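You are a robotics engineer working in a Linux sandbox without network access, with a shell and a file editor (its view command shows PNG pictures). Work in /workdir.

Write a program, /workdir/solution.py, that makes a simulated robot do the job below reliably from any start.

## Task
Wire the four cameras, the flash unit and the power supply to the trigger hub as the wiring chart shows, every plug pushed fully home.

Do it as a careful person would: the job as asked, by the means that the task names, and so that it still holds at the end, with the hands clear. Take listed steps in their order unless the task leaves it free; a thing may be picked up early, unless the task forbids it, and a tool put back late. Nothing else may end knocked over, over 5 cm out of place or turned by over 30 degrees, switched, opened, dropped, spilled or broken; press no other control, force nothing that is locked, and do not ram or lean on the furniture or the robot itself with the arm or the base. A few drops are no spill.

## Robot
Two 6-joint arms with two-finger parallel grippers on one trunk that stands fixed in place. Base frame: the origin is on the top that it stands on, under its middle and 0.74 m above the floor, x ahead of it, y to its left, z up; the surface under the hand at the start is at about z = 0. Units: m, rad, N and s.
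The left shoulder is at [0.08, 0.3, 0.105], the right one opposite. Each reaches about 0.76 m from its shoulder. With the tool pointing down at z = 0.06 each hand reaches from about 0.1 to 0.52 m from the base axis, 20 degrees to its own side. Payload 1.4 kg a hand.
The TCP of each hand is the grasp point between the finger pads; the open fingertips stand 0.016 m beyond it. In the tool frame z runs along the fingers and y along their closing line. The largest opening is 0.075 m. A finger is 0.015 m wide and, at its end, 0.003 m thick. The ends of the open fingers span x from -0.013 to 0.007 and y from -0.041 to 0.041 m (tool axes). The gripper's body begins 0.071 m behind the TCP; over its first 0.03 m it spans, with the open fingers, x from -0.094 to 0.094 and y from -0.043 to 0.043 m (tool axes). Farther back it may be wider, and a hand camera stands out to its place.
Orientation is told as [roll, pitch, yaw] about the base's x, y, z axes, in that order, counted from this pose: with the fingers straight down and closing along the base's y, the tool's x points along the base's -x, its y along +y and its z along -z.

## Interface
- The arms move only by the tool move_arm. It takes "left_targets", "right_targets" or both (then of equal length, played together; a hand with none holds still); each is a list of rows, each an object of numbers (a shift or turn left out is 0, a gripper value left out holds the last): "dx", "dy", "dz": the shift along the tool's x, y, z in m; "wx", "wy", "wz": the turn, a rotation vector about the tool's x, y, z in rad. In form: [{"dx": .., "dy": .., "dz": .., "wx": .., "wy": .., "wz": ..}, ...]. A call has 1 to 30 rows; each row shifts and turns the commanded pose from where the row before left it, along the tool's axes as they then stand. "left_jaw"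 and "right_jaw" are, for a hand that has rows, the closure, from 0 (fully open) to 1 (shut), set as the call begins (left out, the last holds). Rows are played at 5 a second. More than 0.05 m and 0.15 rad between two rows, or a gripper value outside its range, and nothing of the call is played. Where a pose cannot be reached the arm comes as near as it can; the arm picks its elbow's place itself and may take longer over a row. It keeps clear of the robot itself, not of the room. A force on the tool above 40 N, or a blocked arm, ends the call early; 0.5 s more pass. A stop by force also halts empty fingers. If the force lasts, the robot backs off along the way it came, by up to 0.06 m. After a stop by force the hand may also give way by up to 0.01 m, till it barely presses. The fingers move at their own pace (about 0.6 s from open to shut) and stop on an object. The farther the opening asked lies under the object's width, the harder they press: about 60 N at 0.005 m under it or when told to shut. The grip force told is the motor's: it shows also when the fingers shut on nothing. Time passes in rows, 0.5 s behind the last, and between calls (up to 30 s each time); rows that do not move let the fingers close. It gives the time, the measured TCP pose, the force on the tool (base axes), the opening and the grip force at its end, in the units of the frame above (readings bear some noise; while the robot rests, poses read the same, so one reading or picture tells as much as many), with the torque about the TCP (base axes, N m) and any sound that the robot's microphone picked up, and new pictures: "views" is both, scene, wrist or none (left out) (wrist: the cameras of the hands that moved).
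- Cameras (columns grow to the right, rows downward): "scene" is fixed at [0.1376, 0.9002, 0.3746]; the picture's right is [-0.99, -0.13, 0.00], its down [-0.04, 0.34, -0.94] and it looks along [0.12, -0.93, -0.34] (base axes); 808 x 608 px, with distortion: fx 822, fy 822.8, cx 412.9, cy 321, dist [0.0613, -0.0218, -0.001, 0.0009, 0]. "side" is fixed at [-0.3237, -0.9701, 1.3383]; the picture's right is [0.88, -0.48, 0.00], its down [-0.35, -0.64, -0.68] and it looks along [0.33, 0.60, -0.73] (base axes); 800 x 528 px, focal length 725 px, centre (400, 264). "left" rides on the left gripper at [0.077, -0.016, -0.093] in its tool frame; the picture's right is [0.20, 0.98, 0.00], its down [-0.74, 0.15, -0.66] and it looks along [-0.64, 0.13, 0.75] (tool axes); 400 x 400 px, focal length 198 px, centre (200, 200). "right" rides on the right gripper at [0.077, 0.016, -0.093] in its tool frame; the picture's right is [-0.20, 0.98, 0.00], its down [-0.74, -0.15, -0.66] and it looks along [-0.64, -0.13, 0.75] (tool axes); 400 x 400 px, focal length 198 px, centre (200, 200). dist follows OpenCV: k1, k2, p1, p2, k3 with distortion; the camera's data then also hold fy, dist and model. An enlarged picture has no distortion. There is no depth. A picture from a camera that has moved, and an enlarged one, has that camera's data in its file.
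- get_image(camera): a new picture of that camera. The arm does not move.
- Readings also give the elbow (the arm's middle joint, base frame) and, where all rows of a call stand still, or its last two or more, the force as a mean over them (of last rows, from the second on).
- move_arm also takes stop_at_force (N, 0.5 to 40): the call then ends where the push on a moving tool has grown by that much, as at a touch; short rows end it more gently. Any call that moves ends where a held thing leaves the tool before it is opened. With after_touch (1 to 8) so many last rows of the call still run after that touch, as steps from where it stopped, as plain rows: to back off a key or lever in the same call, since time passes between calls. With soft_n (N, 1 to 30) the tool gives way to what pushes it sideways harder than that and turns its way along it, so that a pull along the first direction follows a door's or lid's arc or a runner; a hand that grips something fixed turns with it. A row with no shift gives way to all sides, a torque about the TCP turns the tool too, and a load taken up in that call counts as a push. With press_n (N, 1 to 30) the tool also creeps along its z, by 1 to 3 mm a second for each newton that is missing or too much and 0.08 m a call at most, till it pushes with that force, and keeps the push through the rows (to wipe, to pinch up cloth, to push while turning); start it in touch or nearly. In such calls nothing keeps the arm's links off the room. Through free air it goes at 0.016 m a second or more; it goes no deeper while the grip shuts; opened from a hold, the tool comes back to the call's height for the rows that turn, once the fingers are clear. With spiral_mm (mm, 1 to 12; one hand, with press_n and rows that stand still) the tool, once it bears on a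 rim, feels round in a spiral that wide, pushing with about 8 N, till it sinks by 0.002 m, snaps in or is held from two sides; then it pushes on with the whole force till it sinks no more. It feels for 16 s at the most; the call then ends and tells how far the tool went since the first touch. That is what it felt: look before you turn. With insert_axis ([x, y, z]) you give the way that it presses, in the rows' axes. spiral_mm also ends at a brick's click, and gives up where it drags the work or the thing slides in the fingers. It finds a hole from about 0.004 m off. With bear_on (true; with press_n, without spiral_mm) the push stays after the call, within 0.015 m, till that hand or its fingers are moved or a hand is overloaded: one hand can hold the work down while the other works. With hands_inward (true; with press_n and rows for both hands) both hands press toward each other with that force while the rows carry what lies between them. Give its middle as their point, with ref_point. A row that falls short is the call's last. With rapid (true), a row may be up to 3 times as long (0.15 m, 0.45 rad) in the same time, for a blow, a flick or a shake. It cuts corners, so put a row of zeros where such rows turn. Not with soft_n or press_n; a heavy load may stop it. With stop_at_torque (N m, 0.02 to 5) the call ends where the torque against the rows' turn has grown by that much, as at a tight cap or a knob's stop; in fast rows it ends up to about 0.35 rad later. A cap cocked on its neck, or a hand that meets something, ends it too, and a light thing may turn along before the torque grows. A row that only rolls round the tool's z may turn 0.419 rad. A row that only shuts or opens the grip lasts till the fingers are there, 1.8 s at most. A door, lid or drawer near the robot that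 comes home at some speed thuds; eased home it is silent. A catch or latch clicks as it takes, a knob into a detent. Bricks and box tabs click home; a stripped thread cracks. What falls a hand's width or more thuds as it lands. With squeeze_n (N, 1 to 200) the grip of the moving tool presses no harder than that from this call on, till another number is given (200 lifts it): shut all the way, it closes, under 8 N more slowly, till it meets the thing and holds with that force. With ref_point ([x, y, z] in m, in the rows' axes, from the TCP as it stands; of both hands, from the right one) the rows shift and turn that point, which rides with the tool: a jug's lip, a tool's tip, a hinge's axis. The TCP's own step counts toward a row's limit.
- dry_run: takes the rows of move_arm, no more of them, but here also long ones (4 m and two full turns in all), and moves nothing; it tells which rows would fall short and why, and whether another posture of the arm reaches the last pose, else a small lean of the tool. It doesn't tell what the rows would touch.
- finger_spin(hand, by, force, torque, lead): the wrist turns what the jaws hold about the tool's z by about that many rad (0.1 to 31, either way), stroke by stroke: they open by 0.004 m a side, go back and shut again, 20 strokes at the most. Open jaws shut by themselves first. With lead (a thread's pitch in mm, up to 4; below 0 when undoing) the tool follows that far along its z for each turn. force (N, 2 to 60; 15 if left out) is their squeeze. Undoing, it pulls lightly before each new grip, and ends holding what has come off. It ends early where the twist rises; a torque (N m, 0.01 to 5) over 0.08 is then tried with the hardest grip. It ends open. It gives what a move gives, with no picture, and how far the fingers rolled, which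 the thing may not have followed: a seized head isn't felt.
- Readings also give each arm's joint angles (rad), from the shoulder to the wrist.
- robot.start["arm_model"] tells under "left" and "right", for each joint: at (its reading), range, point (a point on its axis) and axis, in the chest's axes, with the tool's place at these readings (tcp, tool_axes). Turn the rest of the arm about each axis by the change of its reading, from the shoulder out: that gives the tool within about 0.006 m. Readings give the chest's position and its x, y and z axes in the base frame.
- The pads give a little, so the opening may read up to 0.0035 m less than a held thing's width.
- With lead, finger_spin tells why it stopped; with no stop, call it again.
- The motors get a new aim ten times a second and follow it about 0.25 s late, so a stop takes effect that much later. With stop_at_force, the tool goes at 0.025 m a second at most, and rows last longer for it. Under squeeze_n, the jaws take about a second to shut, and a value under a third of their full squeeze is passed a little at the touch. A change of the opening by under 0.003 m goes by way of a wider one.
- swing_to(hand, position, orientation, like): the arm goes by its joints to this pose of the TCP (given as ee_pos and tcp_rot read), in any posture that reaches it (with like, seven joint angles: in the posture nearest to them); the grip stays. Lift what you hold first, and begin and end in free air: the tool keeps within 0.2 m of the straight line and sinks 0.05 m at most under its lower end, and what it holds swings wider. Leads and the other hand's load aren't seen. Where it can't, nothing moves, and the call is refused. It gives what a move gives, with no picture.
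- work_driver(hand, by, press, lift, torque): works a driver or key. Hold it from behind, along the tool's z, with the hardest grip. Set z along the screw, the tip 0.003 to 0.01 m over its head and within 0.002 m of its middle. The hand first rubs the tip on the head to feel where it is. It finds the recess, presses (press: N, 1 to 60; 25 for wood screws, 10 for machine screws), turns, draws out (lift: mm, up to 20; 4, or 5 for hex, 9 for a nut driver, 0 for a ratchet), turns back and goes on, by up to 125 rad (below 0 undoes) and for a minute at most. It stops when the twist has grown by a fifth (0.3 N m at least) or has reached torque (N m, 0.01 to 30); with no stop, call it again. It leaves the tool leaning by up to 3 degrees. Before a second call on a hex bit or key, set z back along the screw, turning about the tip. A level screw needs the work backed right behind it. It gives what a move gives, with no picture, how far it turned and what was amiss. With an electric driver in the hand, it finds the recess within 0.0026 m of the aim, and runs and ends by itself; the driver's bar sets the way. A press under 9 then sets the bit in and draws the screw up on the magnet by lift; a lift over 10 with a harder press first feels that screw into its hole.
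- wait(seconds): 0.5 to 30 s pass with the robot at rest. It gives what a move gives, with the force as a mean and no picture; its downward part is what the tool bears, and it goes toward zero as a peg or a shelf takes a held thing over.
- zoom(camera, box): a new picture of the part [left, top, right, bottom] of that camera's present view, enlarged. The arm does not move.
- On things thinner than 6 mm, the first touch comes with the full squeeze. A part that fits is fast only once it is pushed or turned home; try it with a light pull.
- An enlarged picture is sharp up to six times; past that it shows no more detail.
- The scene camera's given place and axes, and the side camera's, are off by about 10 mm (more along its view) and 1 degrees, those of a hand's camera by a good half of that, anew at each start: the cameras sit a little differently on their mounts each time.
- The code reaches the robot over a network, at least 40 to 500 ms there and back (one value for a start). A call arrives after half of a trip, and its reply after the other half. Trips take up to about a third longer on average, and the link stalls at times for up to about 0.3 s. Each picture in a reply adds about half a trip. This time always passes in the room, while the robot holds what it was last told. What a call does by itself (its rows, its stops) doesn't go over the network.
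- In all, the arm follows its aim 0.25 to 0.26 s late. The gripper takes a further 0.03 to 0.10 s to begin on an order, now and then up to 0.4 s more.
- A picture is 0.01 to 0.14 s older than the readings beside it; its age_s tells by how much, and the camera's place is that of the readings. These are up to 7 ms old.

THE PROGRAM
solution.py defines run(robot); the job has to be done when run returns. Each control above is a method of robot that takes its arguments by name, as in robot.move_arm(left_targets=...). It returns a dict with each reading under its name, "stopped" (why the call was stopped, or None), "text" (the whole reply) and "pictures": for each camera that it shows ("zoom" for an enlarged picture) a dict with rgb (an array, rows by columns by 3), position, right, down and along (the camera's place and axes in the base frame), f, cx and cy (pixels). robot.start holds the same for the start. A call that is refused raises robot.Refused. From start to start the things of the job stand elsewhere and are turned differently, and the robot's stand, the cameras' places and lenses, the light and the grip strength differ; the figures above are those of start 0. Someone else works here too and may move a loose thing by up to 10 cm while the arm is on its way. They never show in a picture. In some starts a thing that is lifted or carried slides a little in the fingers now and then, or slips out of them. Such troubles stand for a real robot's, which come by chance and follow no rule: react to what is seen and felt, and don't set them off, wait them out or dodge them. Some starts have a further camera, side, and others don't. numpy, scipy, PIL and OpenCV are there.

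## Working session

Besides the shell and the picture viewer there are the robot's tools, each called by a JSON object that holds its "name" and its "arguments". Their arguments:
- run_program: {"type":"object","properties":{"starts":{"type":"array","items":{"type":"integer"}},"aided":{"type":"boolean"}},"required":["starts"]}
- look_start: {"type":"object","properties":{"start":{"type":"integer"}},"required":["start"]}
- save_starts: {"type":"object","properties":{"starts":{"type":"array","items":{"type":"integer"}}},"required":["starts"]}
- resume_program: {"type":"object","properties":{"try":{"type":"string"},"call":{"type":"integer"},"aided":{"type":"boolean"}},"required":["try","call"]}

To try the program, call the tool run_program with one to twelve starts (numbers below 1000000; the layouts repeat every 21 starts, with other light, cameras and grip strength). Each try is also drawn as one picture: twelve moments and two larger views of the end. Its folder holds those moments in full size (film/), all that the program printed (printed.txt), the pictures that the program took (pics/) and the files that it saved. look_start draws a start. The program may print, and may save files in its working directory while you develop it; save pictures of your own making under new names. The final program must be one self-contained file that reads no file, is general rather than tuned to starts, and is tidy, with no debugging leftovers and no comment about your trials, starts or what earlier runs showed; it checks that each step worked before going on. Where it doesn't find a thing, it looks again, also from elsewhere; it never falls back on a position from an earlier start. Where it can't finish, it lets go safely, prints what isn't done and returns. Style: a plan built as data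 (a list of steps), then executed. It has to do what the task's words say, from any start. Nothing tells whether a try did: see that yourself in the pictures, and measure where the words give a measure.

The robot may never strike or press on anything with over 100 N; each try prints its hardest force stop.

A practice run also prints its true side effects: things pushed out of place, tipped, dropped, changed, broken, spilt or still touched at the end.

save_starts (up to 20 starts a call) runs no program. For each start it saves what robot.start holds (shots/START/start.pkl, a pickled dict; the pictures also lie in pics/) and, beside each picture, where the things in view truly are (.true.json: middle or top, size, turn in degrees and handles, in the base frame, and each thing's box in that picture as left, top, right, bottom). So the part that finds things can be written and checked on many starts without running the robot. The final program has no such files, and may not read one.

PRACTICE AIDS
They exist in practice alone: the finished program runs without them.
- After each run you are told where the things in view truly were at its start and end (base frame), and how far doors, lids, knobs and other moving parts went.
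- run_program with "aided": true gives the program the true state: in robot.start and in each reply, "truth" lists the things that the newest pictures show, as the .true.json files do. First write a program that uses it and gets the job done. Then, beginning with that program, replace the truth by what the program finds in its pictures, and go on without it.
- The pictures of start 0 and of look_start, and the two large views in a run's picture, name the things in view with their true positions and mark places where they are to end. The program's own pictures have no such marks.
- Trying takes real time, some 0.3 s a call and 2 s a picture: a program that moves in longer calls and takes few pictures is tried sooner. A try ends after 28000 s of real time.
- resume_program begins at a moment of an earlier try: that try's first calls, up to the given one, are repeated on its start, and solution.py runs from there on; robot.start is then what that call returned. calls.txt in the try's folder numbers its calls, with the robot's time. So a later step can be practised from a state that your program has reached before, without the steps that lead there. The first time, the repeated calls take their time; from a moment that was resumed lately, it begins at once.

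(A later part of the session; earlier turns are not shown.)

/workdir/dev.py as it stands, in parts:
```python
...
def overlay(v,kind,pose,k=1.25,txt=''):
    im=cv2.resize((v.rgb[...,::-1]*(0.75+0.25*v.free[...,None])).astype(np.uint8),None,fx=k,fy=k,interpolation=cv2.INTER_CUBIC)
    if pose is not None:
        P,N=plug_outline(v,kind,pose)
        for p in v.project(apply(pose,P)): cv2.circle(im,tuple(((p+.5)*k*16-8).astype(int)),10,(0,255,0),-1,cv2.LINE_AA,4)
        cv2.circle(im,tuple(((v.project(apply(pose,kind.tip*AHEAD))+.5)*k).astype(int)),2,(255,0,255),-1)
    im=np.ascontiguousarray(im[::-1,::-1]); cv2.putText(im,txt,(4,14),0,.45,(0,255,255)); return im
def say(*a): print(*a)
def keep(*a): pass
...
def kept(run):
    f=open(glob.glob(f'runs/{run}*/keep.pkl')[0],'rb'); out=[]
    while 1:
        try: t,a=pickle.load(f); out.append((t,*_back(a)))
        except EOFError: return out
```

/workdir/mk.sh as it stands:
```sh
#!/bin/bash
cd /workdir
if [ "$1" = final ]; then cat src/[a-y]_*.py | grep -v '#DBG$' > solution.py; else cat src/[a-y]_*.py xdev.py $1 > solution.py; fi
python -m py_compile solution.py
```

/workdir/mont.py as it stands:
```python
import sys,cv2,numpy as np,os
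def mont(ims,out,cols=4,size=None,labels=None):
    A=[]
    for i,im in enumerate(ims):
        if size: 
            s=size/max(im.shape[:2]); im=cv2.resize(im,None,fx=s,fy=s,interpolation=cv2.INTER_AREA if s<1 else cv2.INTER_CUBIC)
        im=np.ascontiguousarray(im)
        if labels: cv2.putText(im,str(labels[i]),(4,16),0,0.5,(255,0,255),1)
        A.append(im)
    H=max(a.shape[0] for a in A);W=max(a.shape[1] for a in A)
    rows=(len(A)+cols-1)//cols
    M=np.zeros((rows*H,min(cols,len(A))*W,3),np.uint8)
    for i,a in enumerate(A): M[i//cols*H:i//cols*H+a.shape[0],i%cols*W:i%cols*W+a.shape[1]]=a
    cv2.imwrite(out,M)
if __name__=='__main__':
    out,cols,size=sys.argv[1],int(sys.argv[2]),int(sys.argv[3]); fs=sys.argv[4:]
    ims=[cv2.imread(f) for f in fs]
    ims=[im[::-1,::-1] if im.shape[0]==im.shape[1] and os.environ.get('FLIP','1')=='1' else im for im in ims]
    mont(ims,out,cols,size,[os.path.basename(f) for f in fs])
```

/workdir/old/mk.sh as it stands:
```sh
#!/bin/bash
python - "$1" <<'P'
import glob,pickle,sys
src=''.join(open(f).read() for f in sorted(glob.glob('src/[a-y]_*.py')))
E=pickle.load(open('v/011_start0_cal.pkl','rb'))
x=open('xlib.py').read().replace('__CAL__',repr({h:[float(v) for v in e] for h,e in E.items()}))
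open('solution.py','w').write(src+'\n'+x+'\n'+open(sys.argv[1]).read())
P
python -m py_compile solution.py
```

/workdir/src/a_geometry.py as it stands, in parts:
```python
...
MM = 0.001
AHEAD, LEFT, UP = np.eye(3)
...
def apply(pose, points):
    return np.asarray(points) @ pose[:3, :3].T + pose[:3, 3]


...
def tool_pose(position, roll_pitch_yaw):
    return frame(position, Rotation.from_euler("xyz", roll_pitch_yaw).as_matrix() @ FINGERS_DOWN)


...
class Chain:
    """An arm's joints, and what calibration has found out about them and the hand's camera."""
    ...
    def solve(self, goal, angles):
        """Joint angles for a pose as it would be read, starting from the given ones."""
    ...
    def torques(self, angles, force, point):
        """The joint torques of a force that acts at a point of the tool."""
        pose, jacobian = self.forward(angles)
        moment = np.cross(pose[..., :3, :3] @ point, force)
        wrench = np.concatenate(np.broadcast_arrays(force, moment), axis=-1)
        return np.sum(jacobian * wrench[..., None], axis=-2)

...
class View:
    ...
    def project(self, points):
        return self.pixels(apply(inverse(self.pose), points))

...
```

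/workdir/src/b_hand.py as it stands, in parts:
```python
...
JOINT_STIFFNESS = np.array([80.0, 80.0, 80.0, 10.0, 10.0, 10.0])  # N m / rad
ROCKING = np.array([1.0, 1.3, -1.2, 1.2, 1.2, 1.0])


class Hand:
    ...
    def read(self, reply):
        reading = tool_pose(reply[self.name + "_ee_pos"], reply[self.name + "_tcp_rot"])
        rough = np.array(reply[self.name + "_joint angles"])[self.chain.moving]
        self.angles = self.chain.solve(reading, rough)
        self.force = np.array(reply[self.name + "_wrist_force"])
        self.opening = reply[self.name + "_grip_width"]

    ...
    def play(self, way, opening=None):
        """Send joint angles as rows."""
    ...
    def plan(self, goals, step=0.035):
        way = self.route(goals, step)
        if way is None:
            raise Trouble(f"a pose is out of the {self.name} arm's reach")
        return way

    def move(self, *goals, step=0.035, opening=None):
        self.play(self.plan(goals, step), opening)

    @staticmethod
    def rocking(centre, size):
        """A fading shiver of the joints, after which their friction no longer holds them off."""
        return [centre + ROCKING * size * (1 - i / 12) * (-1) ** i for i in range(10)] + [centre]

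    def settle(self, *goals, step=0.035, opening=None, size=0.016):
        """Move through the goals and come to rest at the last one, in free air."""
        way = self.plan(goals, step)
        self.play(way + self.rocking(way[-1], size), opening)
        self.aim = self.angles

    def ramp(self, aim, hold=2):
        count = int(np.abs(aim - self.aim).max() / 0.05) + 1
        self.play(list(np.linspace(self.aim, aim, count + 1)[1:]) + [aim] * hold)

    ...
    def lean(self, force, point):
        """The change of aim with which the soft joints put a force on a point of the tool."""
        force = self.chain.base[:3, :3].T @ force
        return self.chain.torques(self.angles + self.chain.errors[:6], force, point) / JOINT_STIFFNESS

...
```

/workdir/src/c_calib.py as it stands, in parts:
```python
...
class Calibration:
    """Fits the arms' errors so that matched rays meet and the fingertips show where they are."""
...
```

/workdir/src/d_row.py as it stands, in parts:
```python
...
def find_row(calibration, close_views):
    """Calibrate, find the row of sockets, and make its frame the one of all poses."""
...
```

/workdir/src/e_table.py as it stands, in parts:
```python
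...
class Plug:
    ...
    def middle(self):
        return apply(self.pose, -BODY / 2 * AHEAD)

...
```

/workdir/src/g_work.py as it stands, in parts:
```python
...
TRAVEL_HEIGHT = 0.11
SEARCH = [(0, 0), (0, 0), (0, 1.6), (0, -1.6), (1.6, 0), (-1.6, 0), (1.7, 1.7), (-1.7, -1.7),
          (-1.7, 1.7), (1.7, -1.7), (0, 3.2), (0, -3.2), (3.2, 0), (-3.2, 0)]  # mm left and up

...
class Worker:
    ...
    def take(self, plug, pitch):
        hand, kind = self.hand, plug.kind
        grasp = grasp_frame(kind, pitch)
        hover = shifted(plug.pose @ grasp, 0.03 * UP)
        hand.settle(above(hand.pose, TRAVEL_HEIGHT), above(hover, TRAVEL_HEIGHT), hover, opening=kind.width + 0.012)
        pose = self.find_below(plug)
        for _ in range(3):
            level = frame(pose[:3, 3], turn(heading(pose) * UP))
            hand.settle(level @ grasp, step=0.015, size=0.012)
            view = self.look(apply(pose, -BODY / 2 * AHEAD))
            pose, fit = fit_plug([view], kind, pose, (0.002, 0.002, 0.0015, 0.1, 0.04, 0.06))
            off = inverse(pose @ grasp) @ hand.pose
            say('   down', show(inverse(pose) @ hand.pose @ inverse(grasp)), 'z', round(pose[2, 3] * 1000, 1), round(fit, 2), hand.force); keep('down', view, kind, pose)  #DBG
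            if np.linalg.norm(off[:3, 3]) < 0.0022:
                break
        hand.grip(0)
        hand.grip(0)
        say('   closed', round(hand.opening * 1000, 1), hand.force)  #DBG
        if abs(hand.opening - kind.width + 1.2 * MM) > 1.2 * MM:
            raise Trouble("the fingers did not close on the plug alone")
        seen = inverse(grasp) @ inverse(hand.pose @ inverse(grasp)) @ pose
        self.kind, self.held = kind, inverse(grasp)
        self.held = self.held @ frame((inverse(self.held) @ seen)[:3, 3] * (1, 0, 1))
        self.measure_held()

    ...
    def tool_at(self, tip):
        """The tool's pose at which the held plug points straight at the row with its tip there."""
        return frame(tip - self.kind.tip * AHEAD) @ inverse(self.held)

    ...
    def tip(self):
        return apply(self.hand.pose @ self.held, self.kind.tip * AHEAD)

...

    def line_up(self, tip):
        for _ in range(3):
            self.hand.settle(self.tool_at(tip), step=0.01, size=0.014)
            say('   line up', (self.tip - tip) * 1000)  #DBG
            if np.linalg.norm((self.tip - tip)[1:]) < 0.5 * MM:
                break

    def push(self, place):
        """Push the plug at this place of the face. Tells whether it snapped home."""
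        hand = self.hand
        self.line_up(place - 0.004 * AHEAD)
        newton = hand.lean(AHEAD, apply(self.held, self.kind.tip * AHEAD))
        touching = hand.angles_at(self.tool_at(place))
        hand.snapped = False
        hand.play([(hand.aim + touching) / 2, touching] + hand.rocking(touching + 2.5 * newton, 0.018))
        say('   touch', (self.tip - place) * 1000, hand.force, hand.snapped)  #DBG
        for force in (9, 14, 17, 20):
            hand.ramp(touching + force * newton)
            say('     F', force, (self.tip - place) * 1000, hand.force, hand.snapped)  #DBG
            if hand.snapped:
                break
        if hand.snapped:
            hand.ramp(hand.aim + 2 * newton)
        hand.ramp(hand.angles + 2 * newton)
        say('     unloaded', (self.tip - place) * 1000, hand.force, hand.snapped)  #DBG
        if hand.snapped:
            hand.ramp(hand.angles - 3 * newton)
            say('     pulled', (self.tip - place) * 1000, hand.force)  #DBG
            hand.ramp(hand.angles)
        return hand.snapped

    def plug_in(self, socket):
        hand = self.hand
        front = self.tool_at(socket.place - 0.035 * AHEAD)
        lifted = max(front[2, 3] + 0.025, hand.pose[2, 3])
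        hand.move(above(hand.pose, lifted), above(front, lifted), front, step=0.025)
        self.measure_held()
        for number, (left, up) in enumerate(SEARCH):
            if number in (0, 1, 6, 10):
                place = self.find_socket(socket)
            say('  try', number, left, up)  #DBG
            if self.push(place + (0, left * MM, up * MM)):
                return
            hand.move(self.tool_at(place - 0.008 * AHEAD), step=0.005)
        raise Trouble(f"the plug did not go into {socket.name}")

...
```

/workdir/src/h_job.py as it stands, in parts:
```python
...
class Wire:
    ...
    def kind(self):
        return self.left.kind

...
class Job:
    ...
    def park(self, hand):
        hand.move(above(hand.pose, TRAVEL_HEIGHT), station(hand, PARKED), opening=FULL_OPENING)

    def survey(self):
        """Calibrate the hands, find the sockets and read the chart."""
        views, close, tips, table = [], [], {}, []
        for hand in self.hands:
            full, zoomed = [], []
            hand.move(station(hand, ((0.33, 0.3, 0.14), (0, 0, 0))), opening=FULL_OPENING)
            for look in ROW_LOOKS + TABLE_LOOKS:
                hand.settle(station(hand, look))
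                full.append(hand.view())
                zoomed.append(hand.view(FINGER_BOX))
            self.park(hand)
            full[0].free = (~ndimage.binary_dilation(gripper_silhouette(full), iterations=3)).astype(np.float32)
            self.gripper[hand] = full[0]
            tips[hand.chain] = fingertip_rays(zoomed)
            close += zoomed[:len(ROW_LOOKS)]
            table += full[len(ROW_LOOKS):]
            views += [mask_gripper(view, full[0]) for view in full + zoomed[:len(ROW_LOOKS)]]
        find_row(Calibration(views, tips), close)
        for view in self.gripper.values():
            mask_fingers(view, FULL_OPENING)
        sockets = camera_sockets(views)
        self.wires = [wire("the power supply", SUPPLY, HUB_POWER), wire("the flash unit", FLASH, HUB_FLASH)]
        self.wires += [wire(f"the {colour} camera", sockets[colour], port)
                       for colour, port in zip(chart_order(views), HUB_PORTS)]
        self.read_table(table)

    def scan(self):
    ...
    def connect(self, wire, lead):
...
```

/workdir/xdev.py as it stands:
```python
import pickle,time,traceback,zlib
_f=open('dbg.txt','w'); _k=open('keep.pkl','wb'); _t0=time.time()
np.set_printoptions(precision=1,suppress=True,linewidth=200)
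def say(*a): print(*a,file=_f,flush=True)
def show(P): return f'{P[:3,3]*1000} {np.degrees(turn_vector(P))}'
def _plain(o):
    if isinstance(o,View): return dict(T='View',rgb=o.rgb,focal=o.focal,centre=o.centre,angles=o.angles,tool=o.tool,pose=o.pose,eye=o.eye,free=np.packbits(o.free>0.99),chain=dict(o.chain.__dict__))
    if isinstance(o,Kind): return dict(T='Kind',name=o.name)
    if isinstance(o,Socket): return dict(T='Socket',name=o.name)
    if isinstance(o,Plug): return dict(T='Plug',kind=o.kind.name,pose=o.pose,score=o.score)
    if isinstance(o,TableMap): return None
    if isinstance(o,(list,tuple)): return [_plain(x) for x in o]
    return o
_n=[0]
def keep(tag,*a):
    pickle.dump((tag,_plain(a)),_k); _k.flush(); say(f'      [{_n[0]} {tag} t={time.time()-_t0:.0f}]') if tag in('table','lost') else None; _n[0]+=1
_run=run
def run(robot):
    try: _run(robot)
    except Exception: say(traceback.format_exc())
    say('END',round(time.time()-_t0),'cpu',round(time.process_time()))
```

```bash
cd /workdir && python - <<'EOF'
import re
p='src/b_hand.py'; s=open(p).read()
s=s.replace('''ROCKING = np.array([1.0, 1.3, -1.2, 1.2, 1.2, 1.0])
''','''SHIVERS = np.array(list(itertools.product((1, -1), repeat=6))) * (0.013, 0.027, 0.025, 0.025, 0.023, 0.014)
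FADING = np.linspace(1, 0.25, 12)
''')
a=s.index('    @staticmethod\n    def rocking'); b=s.index('    def ramp(')
s=s[:a]+'''    def shiver(self, way, point=np.zeros(3), fading=FADING):
        """The way with a shiver of the joints, which frees them from friction and fades at its end.

        The joints swing so that a given point of the tool stays nearly still.
        """
        moves = SHIVERS @ self.chain.torques(way[-1], np.eye(3), point).T
        swing = SHIVERS[np.linalg.norm(moves, axis=1).argmin()]
        centres = list(way[:-1]) + [way[-1]] * len(fading)
        sizes = np.r_[np.full(len(way) - 1, fading[0]), fading]
        return [centre + swing * size * (-1) ** i for i, (centre, size) in enumerate(zip(centres, sizes))] + way[-1:]

    def settle(self, *goals, step=0.035, opening=None):
        """Move through the goals and come to rest at the last one, in free air."""
        way = self.plan(goals, step)
        self.play(way + self.shiver(way[-1:]), opening)
        self.aim = (self.aim + self.angles) / 2

'''+s[b:]
open(p,'w').write(s)
p='src/g_work.py'; s=open(p).read()
s=s.replace('hand.settle(level @ grasp, step=0.015, size=0.012)','hand.settle(level @ grasp, step=0.015)')
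a=s.index('    def line_up'); b=s.index('    def plug_in')
s=s[:a]+'''    def line_up(self, tip):
        for _ in range(3):
            self.hand.settle(self.tool_at(tip), step=0.005)
            say('   line up', (self.tip - tip) * 1000)  #DBG
            if np.linalg.norm((self.tip - tip)[1:]) < 1.0 * MM:
                break

    def push(self, place):
        """Push the plug at this place of the face. Tells whether it snapped home."""
        hand, point = self.hand, apply(self.held, self.kind.tip * AHEAD)
        self.line_up(place - 0.005 * AHEAD)
        newton = hand.lean(AHEAD, point)
        way = hand.plan([self.tool_at(place + 0.002 * AHEAD)], step=0.0013)
        touching = way[-1]
        hand.snapped = False
        hand.play(hand.shiver(way + [touching + force * newton for force in (0.5, 1, 1.5, 2, 2.5)], point))
        first = self.tip
        say('   touch', (self.tip - place) * 1000, hand.force, hand.snapped)  #DBG
        try:
            for force in (6, 9, 12, 14, 16, 18, 20):
                hand.ramp(touching + force * newton)
                say('     F', force, (self.tip - place) * 1000, hand.force, hand.snapped)  #DBG
                if hand.snapped or force == 12 and self.tip[0] - first[0] < 2.7 * MM:
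                    break
        except Trouble as trouble:
            say('     ', trouble)  #DBG
        hand.ramp(hand.angles + 2 * newton)
        say('     unloaded', (self.tip - place) * 1000, hand.force, hand.snapped)  #DBG
        hand.ramp(hand.angles - 3 * newton if hand.snapped else touching - newton)
        say('     pulled', (self.tip - place) * 1000, hand.force)  #DBG
        hand.ramp(hand.angles if hand.snapped else touching)
        return hand.snapped

'''+s[b:]
s=s.replace("SEARCH = [(0, 0), (0, 0), (0, 1.6), (0, -1.6), (1.6, 0), (-1.6, 0), (1.7, 1.7), (-1.7, -1.7),\n          (-1.7, 1.7), (1.7, -1.7), (0, 3.2), (0, -3.2), (3.2, 0), (-3.2, 0)]","SEARCH = [(0, 0), (0, 0), (0, 1.6), (0, -1.6), (1.6, 0), (-1.6, 0), (1.7, 1.7), (-1.7, -1.7),\n          (-1.7, 1.7), (1.7, -1.7)]")
open(p,'w').write(s)
EOF
cat > x7.py <<'EOF'
def _run(robot):
    job = Job(robot)
    job.survey()
    for name in('the flash unit','the power supply','the blue camera'):
        w=next(w for w in job.wires if w.name==name)
        try:
            job.connect(w, min([l for l in job.leads if l[0].kind is w.kind and len(l)==2],key=lambda l:l[0].middle[1]))
        except Trouble as t:
            say('TROUBLE',t); 
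            for h in job.hands: job.park(h)
            job.scan()
EOF
./mk.sh x7.py
python - <<'EOF'
import os; os.chdir('/workdir'); exec(open('dev.py').read())
st=pickle.load(open('shots/0/start.pkl','rb'))
for n,y in(('right',-0.25),('right',0),('left',0.3),('left',0.1)):
    c=Chain(st,n); q=c.solve(tool_pose([0.38,y,0.06],[0,-0.5,0]),c.home); J=c.torques(q,np.eye(3),np.zeros(3))
    m=SHIVERS@J.T; i=np.linalg.norm(m,axis=1).argmin(); print(n,y,np.sign(SHIVERS[i]),m[i]*1000, J@np.array([1.0, 1.3, -1.2, 1.2, 1.2, 1.0])*18)
EOF
```

```text
right -0.25 [ 1.  1. -1.  1.  1. -1.] [ 0.63 -0.11 -2.04] [ 0.25  3.11 -1.78]
right 0 [ 1.  1. -1.  1.  1. -1.] [-1.31  0.71 -4.42] [-2.97  3.9  -3.8 ]
left 0.3 [ 1.  1. -1.  1.  1. -1.] [ 0.7   0.28 -2.09] [ 0.6  -2.96 -1.83]
left 0.1 [ 1.  1. -1.  1.  1. -1.] [-0.13 -0.61 -3.06] [-1.32 -3.77 -2.63]
```

{"name": "run_program", "arguments": {"starts": [0,1]}}

```text
start 0: the program ran to its end; ended at 934 s after 505 calls; force stops 0; side effects: none; picture: runs/025_start0/film.png
truly, at the start (base frame, m): power lead middle [0.245, 0.35, 0.003]; power plug middle [0.329, 0.421, 0.006], turned -68.0 degrees; power plug middle [0.355, 0.358, 0.006], turned -68.0 degrees; sync lead middle [0.253, -0.32, 0.003]; sync plug middle [0.356, -0.275, 0.006], turned -84.0 degrees; sync plug middle [0.362, -0.343, 0.006], turned -84.0 degrees; data lead middle [0.176, 0.259, 0.003]; data plug middle [0.284, 0.237, 0.006], turned -120.0 degrees; data plug middle [0.25, 0.178, 0.006], turned -120.0 degrees; data lead middle [0.216, 0.138, 0.003]; data plug middle [0.327, 0.121, 0.006], turned -122.0 degrees; data plug middle [0.291, 0.063, 0.006], turned -122.0 degrees; data lead middle [0.279, 0.052, 0.003]; data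 plug middle [0.387, 0.037, 0.006], turned -116.0 degrees; data plug middle [0.358, -0.024, 0.006], turned -116.0 degrees; data lead middle [0.256, -0.184, 0.003]
truly, at the end (base frame, m): power lead middle [0.288, 0.232, 0.007]; power plug middle [0.329, 0.38, 0.006], turned -23.0 degrees; power plug middle [0.404, 0.139, 0.006], turned -115.0 degrees; sync lead middle [0.294, -0.153, 0.003]; sync plug middle [0.408, -0.051, 0.006], turned -60.0 degrees; sync plug middle [0.352, -0.294, 0.006], turned -144.0 degrees; data lead middle [0.176, 0.259, 0.003]; data plug middle [0.284, 0.237, 0.006], turned -120.0 degrees; data plug middle [0.25, 0.178, 0.006], turned -120.0 degrees; data lead middle [0.216, 0.138, 0.003]; data plug middle [0.327, 0.121, 0.006], turned -122.0 degrees; data plug middle [0.291, 0.063, 0.006], turned -122.0 degrees; data lead middle [0.279, 0.052, 0.003]; data plug middle [0.387, 0.037, 0.006], turned -116.0 degrees; data plug middle [0.358, -0.024, 0.006], turned -116.0 degrees; data lead middle [0.331, -0.082, 0.026]

start 1: the program ran to its end; ended at 450 s after 233 calls; force stops 0; side effects: none; picture: runs/025_start1/film.png
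truly, at the start (base frame, m): power lead middle [0.277, 0.259, 0.004]; power plug middle [0.384, 0.283, 0.006], turned -95.0 degrees; power plug middle [0.377, 0.216, 0.006], turned -95.0 degrees; sync lead middle [0.196, -0.233, 0.003]; sync plug middle [0.307, -0.251, 0.006], turned -117.0 degrees; sync plug middle [0.276, -0.312, 0.006], turned -117.0 degrees; data lead middle [0.211, 0.23, 0.003]; data plug middle [0.319, 0.252, 0.006], turned -97.0 degrees; data plug middle [0.311, 0.185, 0.006], turned -97.0 degrees; data lead middle [0.285, 0.14, 0.003]; data plug middle [0.399, 0.138, 0.006], turned -116.0 degrees; data plug middle [0.369, 0.077, 0.006], turned -116.0 degrees; data lead middle [0.224, -0.013, 0.005]; data plug middle [0.334, 0.017, 0.006], turned -94.0 degrees; data plug middle [0.322, -0.049, 0.006], turned -91.0 degrees; data lead middle [0.198, -0.104, 0.004]
truly, at the end (base frame, m): power lead middle [0.277, 0.259, 0.004]; power plug middle [0.384, 0.283, 0.006], turned -95.0 degrees; power plug middle [0.377, 0.216, 0.006], turned -95.0 degrees; sync lead middle [0.276, -0.125, 0.006]; sync plug middle [0.411, -0.045, 0.006], turned -71.0 degrees; sync plug middle [0.285, -0.283, 0.006], turned -167.0 degrees; data lead middle [0.211, 0.23, 0.003]; data plug middle [0.319, 0.252, 0.006], turned -97.0 degrees; data plug middle [0.311, 0.185, 0.006], turned -97.0 degrees; data lead middle [0.285, 0.14, 0.003]; data plug middle [0.399, 0.138, 0.006], turned -116.0 degrees; data plug middle [0.369, 0.077, 0.006], turned -116.0 degrees; data lead middle [0.224, -0.013, 0.005]; data plug middle [0.334, 0.017, 0.006], turned -94.0 degrees; data plug middle [0.322, -0.049, 0.006], turned -91.0 degrees; data lead middle [0.198, -0.104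, 0.004]
```

```bash
cd /workdir && grep -v "line up" runs/025_start0/dbg.txt | cut -c1-130 | head -150
```

```text
  pairing [np.float64(18.3), np.float64(58.3), np.float64(73.1)]
      [0 table t=97]
leads [[('d', -44, -5, -25, 0.98), ('d', -75, -66, -25, 0.95)], [('d', -86, -165, 15, 0.98), ('d', -71, -231, 15, 0.97)], [('d', -
PLACE sync [ -82.5 -317.5    6. ] -> FLASH right -0.5
   hover [ 5.   2.1 -1.1] [0.7 1.5 0.5] z 4.9 0.78 1.0
   down [ 0.6 -1.5  2. ] [-0.4 -2.  -0.3] z 4.9 0.77 [-0.1  0.4  0.9]
   closed 10.7 [-0.1 -0.9  0.6]
   held [-0.  -0.2  0.2] [-0.   1.2  0.2] 0.71
   held [-0.2 -0.1  0.1] [-0.  -0.1  0.1] 0.93
   held [ 0. -0. -0.] [0.  0.1 0. ] 0.95
   socket [0.  0.6 0.1] 0.61 1.0
  try 0 0 0
   touch [ 6.1 -1.1  2.8] [-0.4  0.9 -0.2] False
     F 6 [ 7.3 -2.2  3.2] [-9.3 -4.4 -1.8] False
     F 9 [ 7.7 -2.8  3.8] [-8.4 -1.3 -0.6] False
     F 12 [ 9.  -3.3  4.3] [-10.8  -1.5  -0.7] False
     F 14 [ 9.5 -3.8  4.7] [-10.9   0.2  -0.1] False
     F 16 [10.1 -4.3  5. ] [-14.9  -2.3  -0.7] False
     F 18 [10.7 -4.7  5.3] [-15.9  -2.   -1.2] False
      the right arm stopped: stopped in row 3 (right hand): the arm was blocked; the commanded pose is now the measured one
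     unloaded [ 6.3 -5.8  2.1] [-2.6  0.1  0.1] False
     pulled [ 4.6 -2.4  2.1] [-1.7 -1.3  1.1]
   held [ 0. -0.  0.] [-0. -0.  0.] 0.95
   socket [ 0.  -1.4 -1.1] 0.17 0.41
  try 1 0 0
   touch [6.3 0.6 3.1] [-3.2 -0.7 -0.9] False
     F 6 [ 7.2 -0.2  3.9] [-6.4 -1.1 -1.2] False
     F 9 [ 8.2 -0.9  3.9] [-7.2  1.2  0.4] False
     F 12 [ 9.1 -1.6  4.6] [-11.6  -0.7  -0.7] False
     F 14 [ 9.6 -2.1  4.8] [-13.4  -2.4  -2. ] False
     F 16 [ 9.9 -2.5  5.1] [-15.2  -1.6  -1. ] False
     F 18 [10.8 -2.6  5.5] [-16.3  -0.9  -0.5] False
     F 20 [11.3 -3.   5.8] [-18.4  -0.7  -0.5] False
     unloaded [ 6.6 -0.   3.5] [-2.8  0.4 -0.3] False
     pulled [1.  1.5 1. ] [-0.9 -1.9 -0.1]
  try 2 0 1.6
   touch [ 5.9 -0.5  3. ] [-1.7 -0.6 -1.1] False
     F 6 [ 7.  -1.3  3.7] [-5.8 -2.1 -1.7] False
     F 9 [ 8.4 -2.3  4.3] [-5.7  1.7 -0.1] False
     F 12 [ 8.9 -2.8  4.7] [-10.9  -0.8  -0.6] False
     F 14 [ 9.6 -3.   5. ] [-12.5  -1.4  -1.6] False
     F 16 [10.2 -3.7  5.2] [-14.6  -0.5   0.7] False
     F 18 [10.7 -4.2  5.5] [-16.6  -2.   -1. ] False
     F 20 [11.2 -4.4  5.6] [-18.   -1.3  -0.2] False
     unloaded [ 6.3 -1.1  3.7] [-0.1  3.3  1. ] False
     pulled [0.4 0.8 1.2] [2.1 2.  0.3]
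  try 3 0 -1.6
   touch [ 6.1 -0.8  3.6] [-4.3 -2.9 -1.6] False
     F 6 [ 7.2 -1.6  3.8] [-7.6 -2.9 -1.7] False
     F 9 [ 8.  -2.3  4.4] [-10.7  -2.4  -2.1] False
     F 12 [ 9.  -3.   4.8] [-13.   -4.4  -3.1] False
     F 14 [ 9.6 -3.5  5. ] [-13.8  -1.7  -2.4] False
     F 16 [10.2 -3.9  5.6] [-10.8   3.7  -0.5] False
     F 18 [10.7 -4.3  5.7] [-18.5  -2.1  -3.3] False
     F 20 [11.3 -4.7  5.7] [-18.5  -2.2  -2.2] False
     unloaded [ 6.7 -1.6  3.5] [-0.9  2.   0. ] False
     pulled [-0.8  0.2  0.5] [ 0.4  0.  -0.1]
  try 4 1.6 0
   touch [ 5.9 -1.7  3.1] [-1.9 -1.4 -0.8] False
     F 6 [ 7.2 -2.9  3.7] [-5.  -0.5  0.4] False
     F 9 [ 7.8 -3.5  4. ] [-10.1  -4.2  -1.9] False
     F 12 [ 9.  -4.2  4.7] [-9.9 -0.5  0.6] False
     F 14 [ 9.6 -4.6  4.6] [-12.5  -1.5  -1.1] False
     F 16 [10.1 -5.2  5. ] [-14.9  -1.5  -0.9] False
     F 18 [10.5 -5.6  5.3] [-16.3  -1.6  -0.7] False
     F 20 [11.2 -5.9  5.6] [-19.   -0.9   0.2] False
     unloaded [ 6.6 -2.8  3.6] [-3.6  0.6 -1.5] False
     pulled [ 0.6 -0.1  1.1] [-0.7 -0.8 -0.6]
  try 5 -1.6 0
   touch [ 6.1 -1.4  3.8] [-0.8  0.2  1.2] False
     F 6 [ 7.  -2.5  4.1] [-6.1 -1.5 -1.8] False
     F 9 [ 8.3 -3.1  4.3] [-9.7 -3.  -2.1] False
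     F 12 [ 9.2 -3.6  4.9] [-10.1  -1.9  -0.1] False
     F 14 [ 9.4 -4.2  5.1] [-13.1  -1.3  -1.2] False
     F 16 [ 9.9 -4.4  5.4] [-12.3   1.4   1.3] False
     F 18 [10.6 -4.9  5.7] [-17.9  -2.6  -0.9] False
      the right arm stopped: stopped in row 3 (right hand): the arm was blocked; the commanded pose is now the measured one
     unloaded [ 6.4 -6.1  3. ] [-2.6  0.  -0.6] False
     pulled [ 4.8 -2.2  2.7] [1.5 0.4 0.6]
   held [ 0.1 -0.  -0.1] [-0.  0.  0.] 0.95
   socket [ 0.  -0.1 -2.1] 0.16 0.4
  try 6 1.7 1.7
   touch [6.2 0.8 2.1] [0.4 2.4 0.8] False
     F 6 [ 7.3 -0.4  2.7] [-4.1  1.7 -0.5] False
     F 9 [ 8.4 -1.2  2.9] [-8.9 -0.2 -2.2] False
     F 12 [ 9.2 -1.6  3.5] [-7.6  0.6  0.9] False
     F 14 [ 9.7 -2.   3.7] [-12.2   0.2  -0.6] False
     F 16 [10.2 -2.5  4. ] [-12.6  -0.2   0. ] False
     F 18 [10.8 -2.9  4.3] [-14.5   0.6  -0.6] False
     F 20 [11.5 -3.3  4.5] [-19.2  -3.8  -1.6] False
     unloaded [6.5 0.  1.9] [-4.5 -1.8 -1.2] False
     pulled [ 0.1  0.  -0.8] [-0.9 -1.  -1.8]
  try 7 -1.7 -1.7
   touch [ 6.2 -0.7  3.7] [-0.4 -0.2 -0.1] False
     F 6 [ 7.4 -1.6  4.3] [-3.7 -0.1 -1.5] False
     F 9 [ 8.1 -2.2  4.4] [-9.2 -1.3 -2. ] False
     F 12 [ 9.  -3.   4.9] [-10.3  -0.8  -0.3] False
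     F 14 [ 9.6 -3.5  5.1] [-12.1  -1.5  -0.2] False
     F 16 [10.1 -3.9  5.5] [-13.5  -0.7  -1.8] False
     F 18 [10.6 -4.3  5.7] [-16.2  -1.5  -1.1] False
      the right arm stopped: stopped in row 3 (right hand): the arm was blocked; the commanded pose is now the measured one
     unloaded [ 6.5 -7.   2.6] [-2.4  0.8  0.6] False
     pulled [ 4.9 -4.4  2.2] [0.9 0.8 1.9]
  try 8 -1.7 1.7
   touch [ 6.2 -0.4  3.1] [-1.  -0.4  0.3] False
     F 6 [ 7.4 -1.1  3.7] [-5.8 -0.4 -0.9] False
     F 9 [ 8.2 -1.8  4.1] [-6.5  0.2 -1.6] False
     F 12 [ 9.4 -2.3  4.6] [-4.8  4.5  2.6] False
     F 14 [ 9.9 -2.9  4.7] [-9.4  3.   1.8] False
     F 16 [10.3 -3.2  4.8] [-12.    1.6   1. ] False
     F 18 [10.9 -3.7  5.4] [-17.5  -2.1  -1.6] False
      the right arm stopped: stopped in row 3 (right hand): the arm was blocked; the commanded pose is now the measured one
     unloaded [ 6.3 -4.2  2.4] [-3.  -0.9  0.6] False
     pulled [ 5.1 -2.2  2.1] [-1.  -0.6  1.2]
  try 9 1.7 -1.7
   touch [6.7 1.  3.6] [-2.   0.8 -0.4] False
     F 6 [7.5 0.  4.2] [-3.2  1.6  0.9] False
     F 9 [ 8.4 -0.7  4.1] [-9.7  0.4 -1. ] False
     F 12 [ 9.4 -1.1  4.7] [-7.8  3.   0.1] False
     F 14 [ 9.9 -1.6  4.8] [-11.2   2.    1.2] False
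      the right arm stopped: stopped in row 3 (right hand): the arm was blocked; the commanded pose is now the measured one
     unloaded [ 6.7 -2.5  2.4] [-2.8 -0.7 -1. ] False
     pulled [ 5.8 -0.4  1.5] [1.9 2.  0.4]
TROUBLE the plug did not go into FLASH
  pairing [np.float64(17.0), np.float64(49.8), np.float64(66.1)]
      [11 table t=409]
leads [[('d', -88, -164, 15, 0.97), ('d', -70, -230, 15, 0.98)], [('d', -106, 80, -30, 0.97), ('d', -141, 21, -30, 0.97)], [('d', 
PLACE power [-77.5 315.    6. ] -> POWER left -0.5
   hover [ 1.   5.6 -2.1] [1.  2.6 2.4] z 3.9 0.56 0.99
   down [-0.3 -2.2  2.3] [-1.6 -3.4 -0.1] z 4.1 0.73 [-0.6 -1.3 -0.2]
   closed 11.1 [ 0.  -0.1  0.6]
   held [ 0.7  0.  -0. ] [ 0.   2.6 -0.1] 0.72
   held [-0.4  0.2  0.3] [ 0.  -0.1 -0.2] 0.91
   held [-0.  0. -0.] [ 0.  -0.  -0.1] 0.95
   socket [ 0.  -0.5 -0.5] 0.63 1.0
  try 0 0 0
   touch [ 5.8 -0.2  2.2] [-0.1  0.1 -0.4] False
     F 6 [6.9 0.  2.9] [-2.4 -2.   0.5] False
     F 9 [ 7.6 -0.   3.1] [-7.4  1.2 -0.7] False
     F 12 [ 8.3 -0.2  3.8] [-10.8   0.5  -0.6] False
     unloaded [ 6.2 -0.1  2.3] [-3.1  1.5 -0.7] False
     pulled [-0.4  0.6 -1. ] [ 2.3 -0.3  0.1]
   held [-0.  0.  0.] [ 0.  -0.1 -0.1] 0.95
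   socket [ 0.  -0.3 -0.3] 0.61 1.0
  try 1 0 0
   touch [5.8 1.1 2.6] [-0.5 -0.1  0.5] False
     F 6 [6.8 1.1 3.4] [-5.4  0.4  0.1] False
     F 9 [7.4 1.1 3.5] [-8.   1.1 -0.8] False
     F 12 [8.2 1.1 4.1] [-9.6  0.   0.2] False
     unloaded [6.2 1.3 3. ] [-2.   0.  -1.3] False
```

```bash
cd /workdir && grep -E "PLACE|touch|TROUB|True" runs/025_start0/dbg.txt | cut -c1-70 | tail -22;  grep -E "PLACE|touch|TROUB|True|Error|socket" runs/025_start1/dbg.txt | cut -c1-70 | head -8; tail -4 runs/025_start1/dbg.txt; cat > u12.py <<'EOF'
exec(open('dev.py').read())
K=kept(sys.argv[1]); ims=[]
for i,k in enumerate(K):
    if k[0]=='socket':
        v,s,p=k[1:]; h=K[i-1]; im=overlay(v,h[2],h[3],txt=f'{i} {s.name}')
        im=np.ascontiguousarray(im[::-1,::-1]); cv2.circle(im,tuple(((v.project(p)+.5)*1.25).astype(int)),2,(0,0,255),-1); ims.append(im[::-1,::-1])
sel=[ims[int(a)] for a in sys.argv[2:]]; print(len(ims))
cv2.imwrite('v/a.png',np.hstack(sel))
EOF
rm -f v/a.png; python u12.py 025_start0 0 4 8
```

```text
PLACE power [-77.5 315.    6. ] -> POWER left -0.5
   touch [ 5.8 -0.2  2.2] [-0.1  0.1 -0.4] False
   touch [5.8 1.1 2.6] [-0.5 -0.1  0.5] False
   touch [5.6 0.  2.5] [-3.   0.7 -1. ] False
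   touch [6.4 1.2 1.9] [-0.6  0.2 -0.2] False
   touch [6.1 0.7 2.8] [-0.2  0.  -0.7] False
   touch [5.9 0.7 3. ] [-0.4 -1.6  0.7] False
   touch [5.9 0.8 3.1] [-0.7  1.1  0.3] False
   touch [6.3 0.2 2.5] [-0.2 -1.7  0.7] False
   touch [6.  1.3 2.7] [-1.3  0.1 -0.5] False
   touch [6.9 0.6 1.7] [-0.5 -0.4 -1. ] False
TROUBLE the plug did not go into POWER
PLACE data [ -68.8 -230.     5.5] -> camera 4 from the left right -0.5
   touch [ 4.5 -1.5  0.2] [0.8 0.1 0.7] False
   touch [ 4.2 -1.3  0.4] [-3.2  0.  -2. ] False
   touch [ 4.2 -1.7 -0.7] [ 1.  -0.2 -0.3] False
   touch [ 4.9 -1.3  2.4] [0.5 0.6 0.7] False
     unloaded [11.1 -1.7  2.4] [-2.8  0.2 -0.4] True
PLACE data [ -88.8 -162.5    5.5] -> CAM 3 right -0.5
   touch [ 4.5 -2.2  0.4] [-4.5 -4.1 -2.2] False
     F 16 [15.7 -5.2  2. ] [-13.5  -2.7  -2.5] True
     unloaded [12.1 -2.4  0.7] [-2.6 -0.2 -1.9] True
PLACE sync [-137.5 -295.     6. ] -> FLASH right -0.5
   socket [ 0.  -1.9  0.5] 0.17 1.0
   touch [15.4  1.6  7.9] [-1.1 -1.7 -0.3] False
   socket [0.  1.4 5.3] 0.34 0.91
   touch [15.1  1.   8. ] [0.3 1.1 1.7] False
   touch [14.6  2.6  7.8] [ 3.3  2.8 -0.4] False
   touch [14.8  1.3  7.4] [ 0.4  1.1 -0.3] False
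   touch [15.3  1.7  7.7] [-2.1 -2.7 -1.1] False
    raise Trouble(f"a pose is out of the {self.name} arm's reach")
<run_path>.Trouble: a pose is out of the left arm's reach

END 409 cpu 39
9
```

View /workdir/v/a.png

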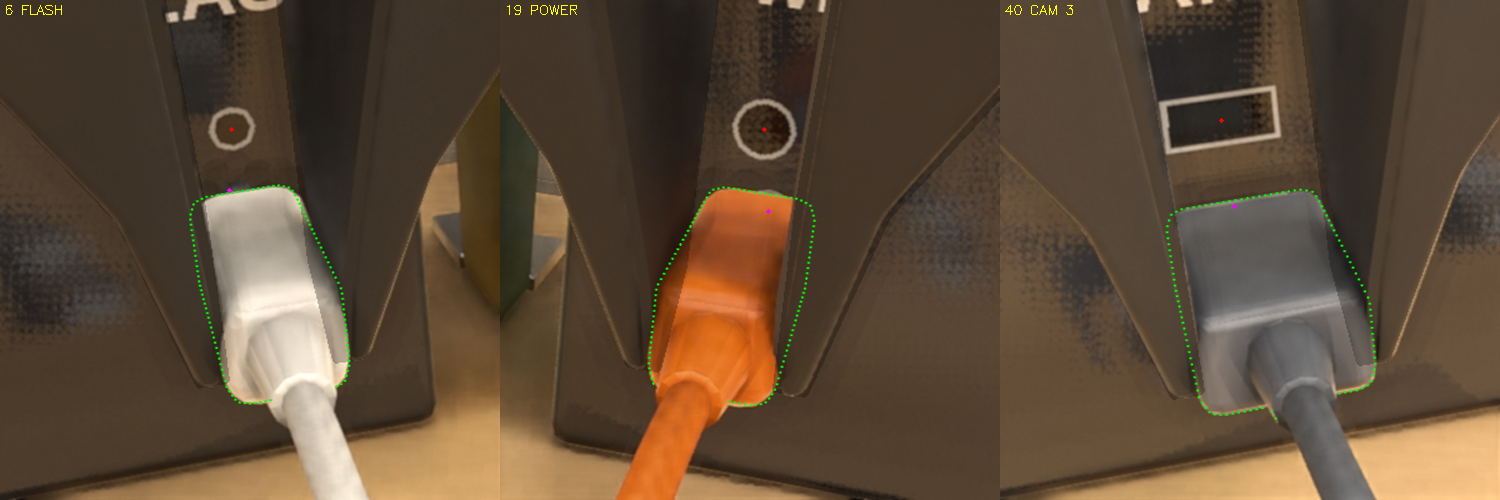

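```bash
cd /workdir && python - <<'EOF'
import json,glob
for s in (0,1):
    T={}
    for f in glob.glob(f'shots/{s}/pics/*.true.json'):
        j=json.load(open(f))
        for t in j['things']: T.setdefault(t['name'],t)
    print(j.keys(), list(T))
print(T['data plug'])
EOF
grep -v "line up" runs/025_start1/dbg.txt | cut -c1-330 | head -12; ls runs/025_start1/pics | head -5; cat runs/025_start1/pics/$(ls runs/025_start1/pics | sed -n 9p) | head -c 600
```

```text
dict_keys(['time_s', 'things']) ['power lead', 'power plug', 'sync lead', 'sync plug', 'data lead', 'data plug']
dict_keys(['time_s', 'things']) ['power lead', 'power plug', 'sync lead', 'sync plug', 'data lead', 'data plug']
{'name': 'data plug', 'centre': [0.319, 0.252, 0.006], 'size': [0.017, 0.011, 0.046], 'yaw': -97.0, 'tilt': 90, 'foot_top_z': [0.0, 0.011], 'box': [357, 236, 379, 248]}
  pairing [np.float64(15.4), np.float64(30.9), np.float64(67.9)]
      [0 table t=99]
leads [[('d', -34, 96, -25, 0.99), ('d', -63, 35, -25, 0.97)], [('d', -128, -173, -30, 0.9), ('d', -166, -228, -35, 0.98)], [('d', -115, 211, -5, 0.97), ('d', -124, 141, -15, 0.68)], [('d', -96, -26, -5, 0.87), ('d', -103, -95, -5, 0.94)], [('p', -50, 242, -5, 0.99), ('p', -55, 174, -5, 0.99)], [('s', -138, -295, -25, 0.7), ('s'
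PLACE sync [-137.5 -295.     6. ] -> FLASH right -0.5
   hover [10.1 -1.9  1.8] [-3.3 -2.1 -8.6] z 7.8 0.76 0.98
   down [0.6 2.9 2.1] [-1.7  2.9 -1.4] z 9.9 0.72 [-2.5  2.4  4.8]
   down [1.6 3.1 2.1] [-1.6  2.7  0.1] z 10.1 0.7 [-2.1  1.3  4.1]
   down [2.1 2.9 2. ] [-1.4  2.3 -0.1] z 10.2 0.7 [0.  2.2 3.4]
   closed 11.0 [-0.8  0.8  4.7]
   held [-1.3 -0.4  0.5] [-0.1 -0.9  0.3] 0.7
   held [-0.3 -0.   0.2] [-0.  -0.2  0. ] 0.85
   held [-0.1  0.   0. ] [-0. -0.  0.] 0.91
000_left.json
000_left.png
000_right.json
000_right.png
000_scene.json
{"position": [0.2311, 0.3583, 0.2015], "right": [0.1561, 0.9866, -0.0487], "down": [0.5681, -0.0493, 0.8215], "along": [0.808, -0.1559, -0.5682], "f": 197.9, "cx": 200.0, "cy": 200.0, "age_s": 0.016}
```

```bash
cd /workdir && python - <<'EOF'
p='src/h_job.py'; s=open(p).read()
s=s.replace("        find_row(Calibration(views, tips), close)\n","        keep('survey', views, list(tips.values()))  #DBG\n        find_row(Calibration(views, tips), close)\n")
open(p,'w').write(s)
EOF
cat > x8.py <<'EOF'
def _run(robot):
    job = Job(robot)
    job.survey()
EOF
./mk.sh x8.py
```

```text
(no output)
```

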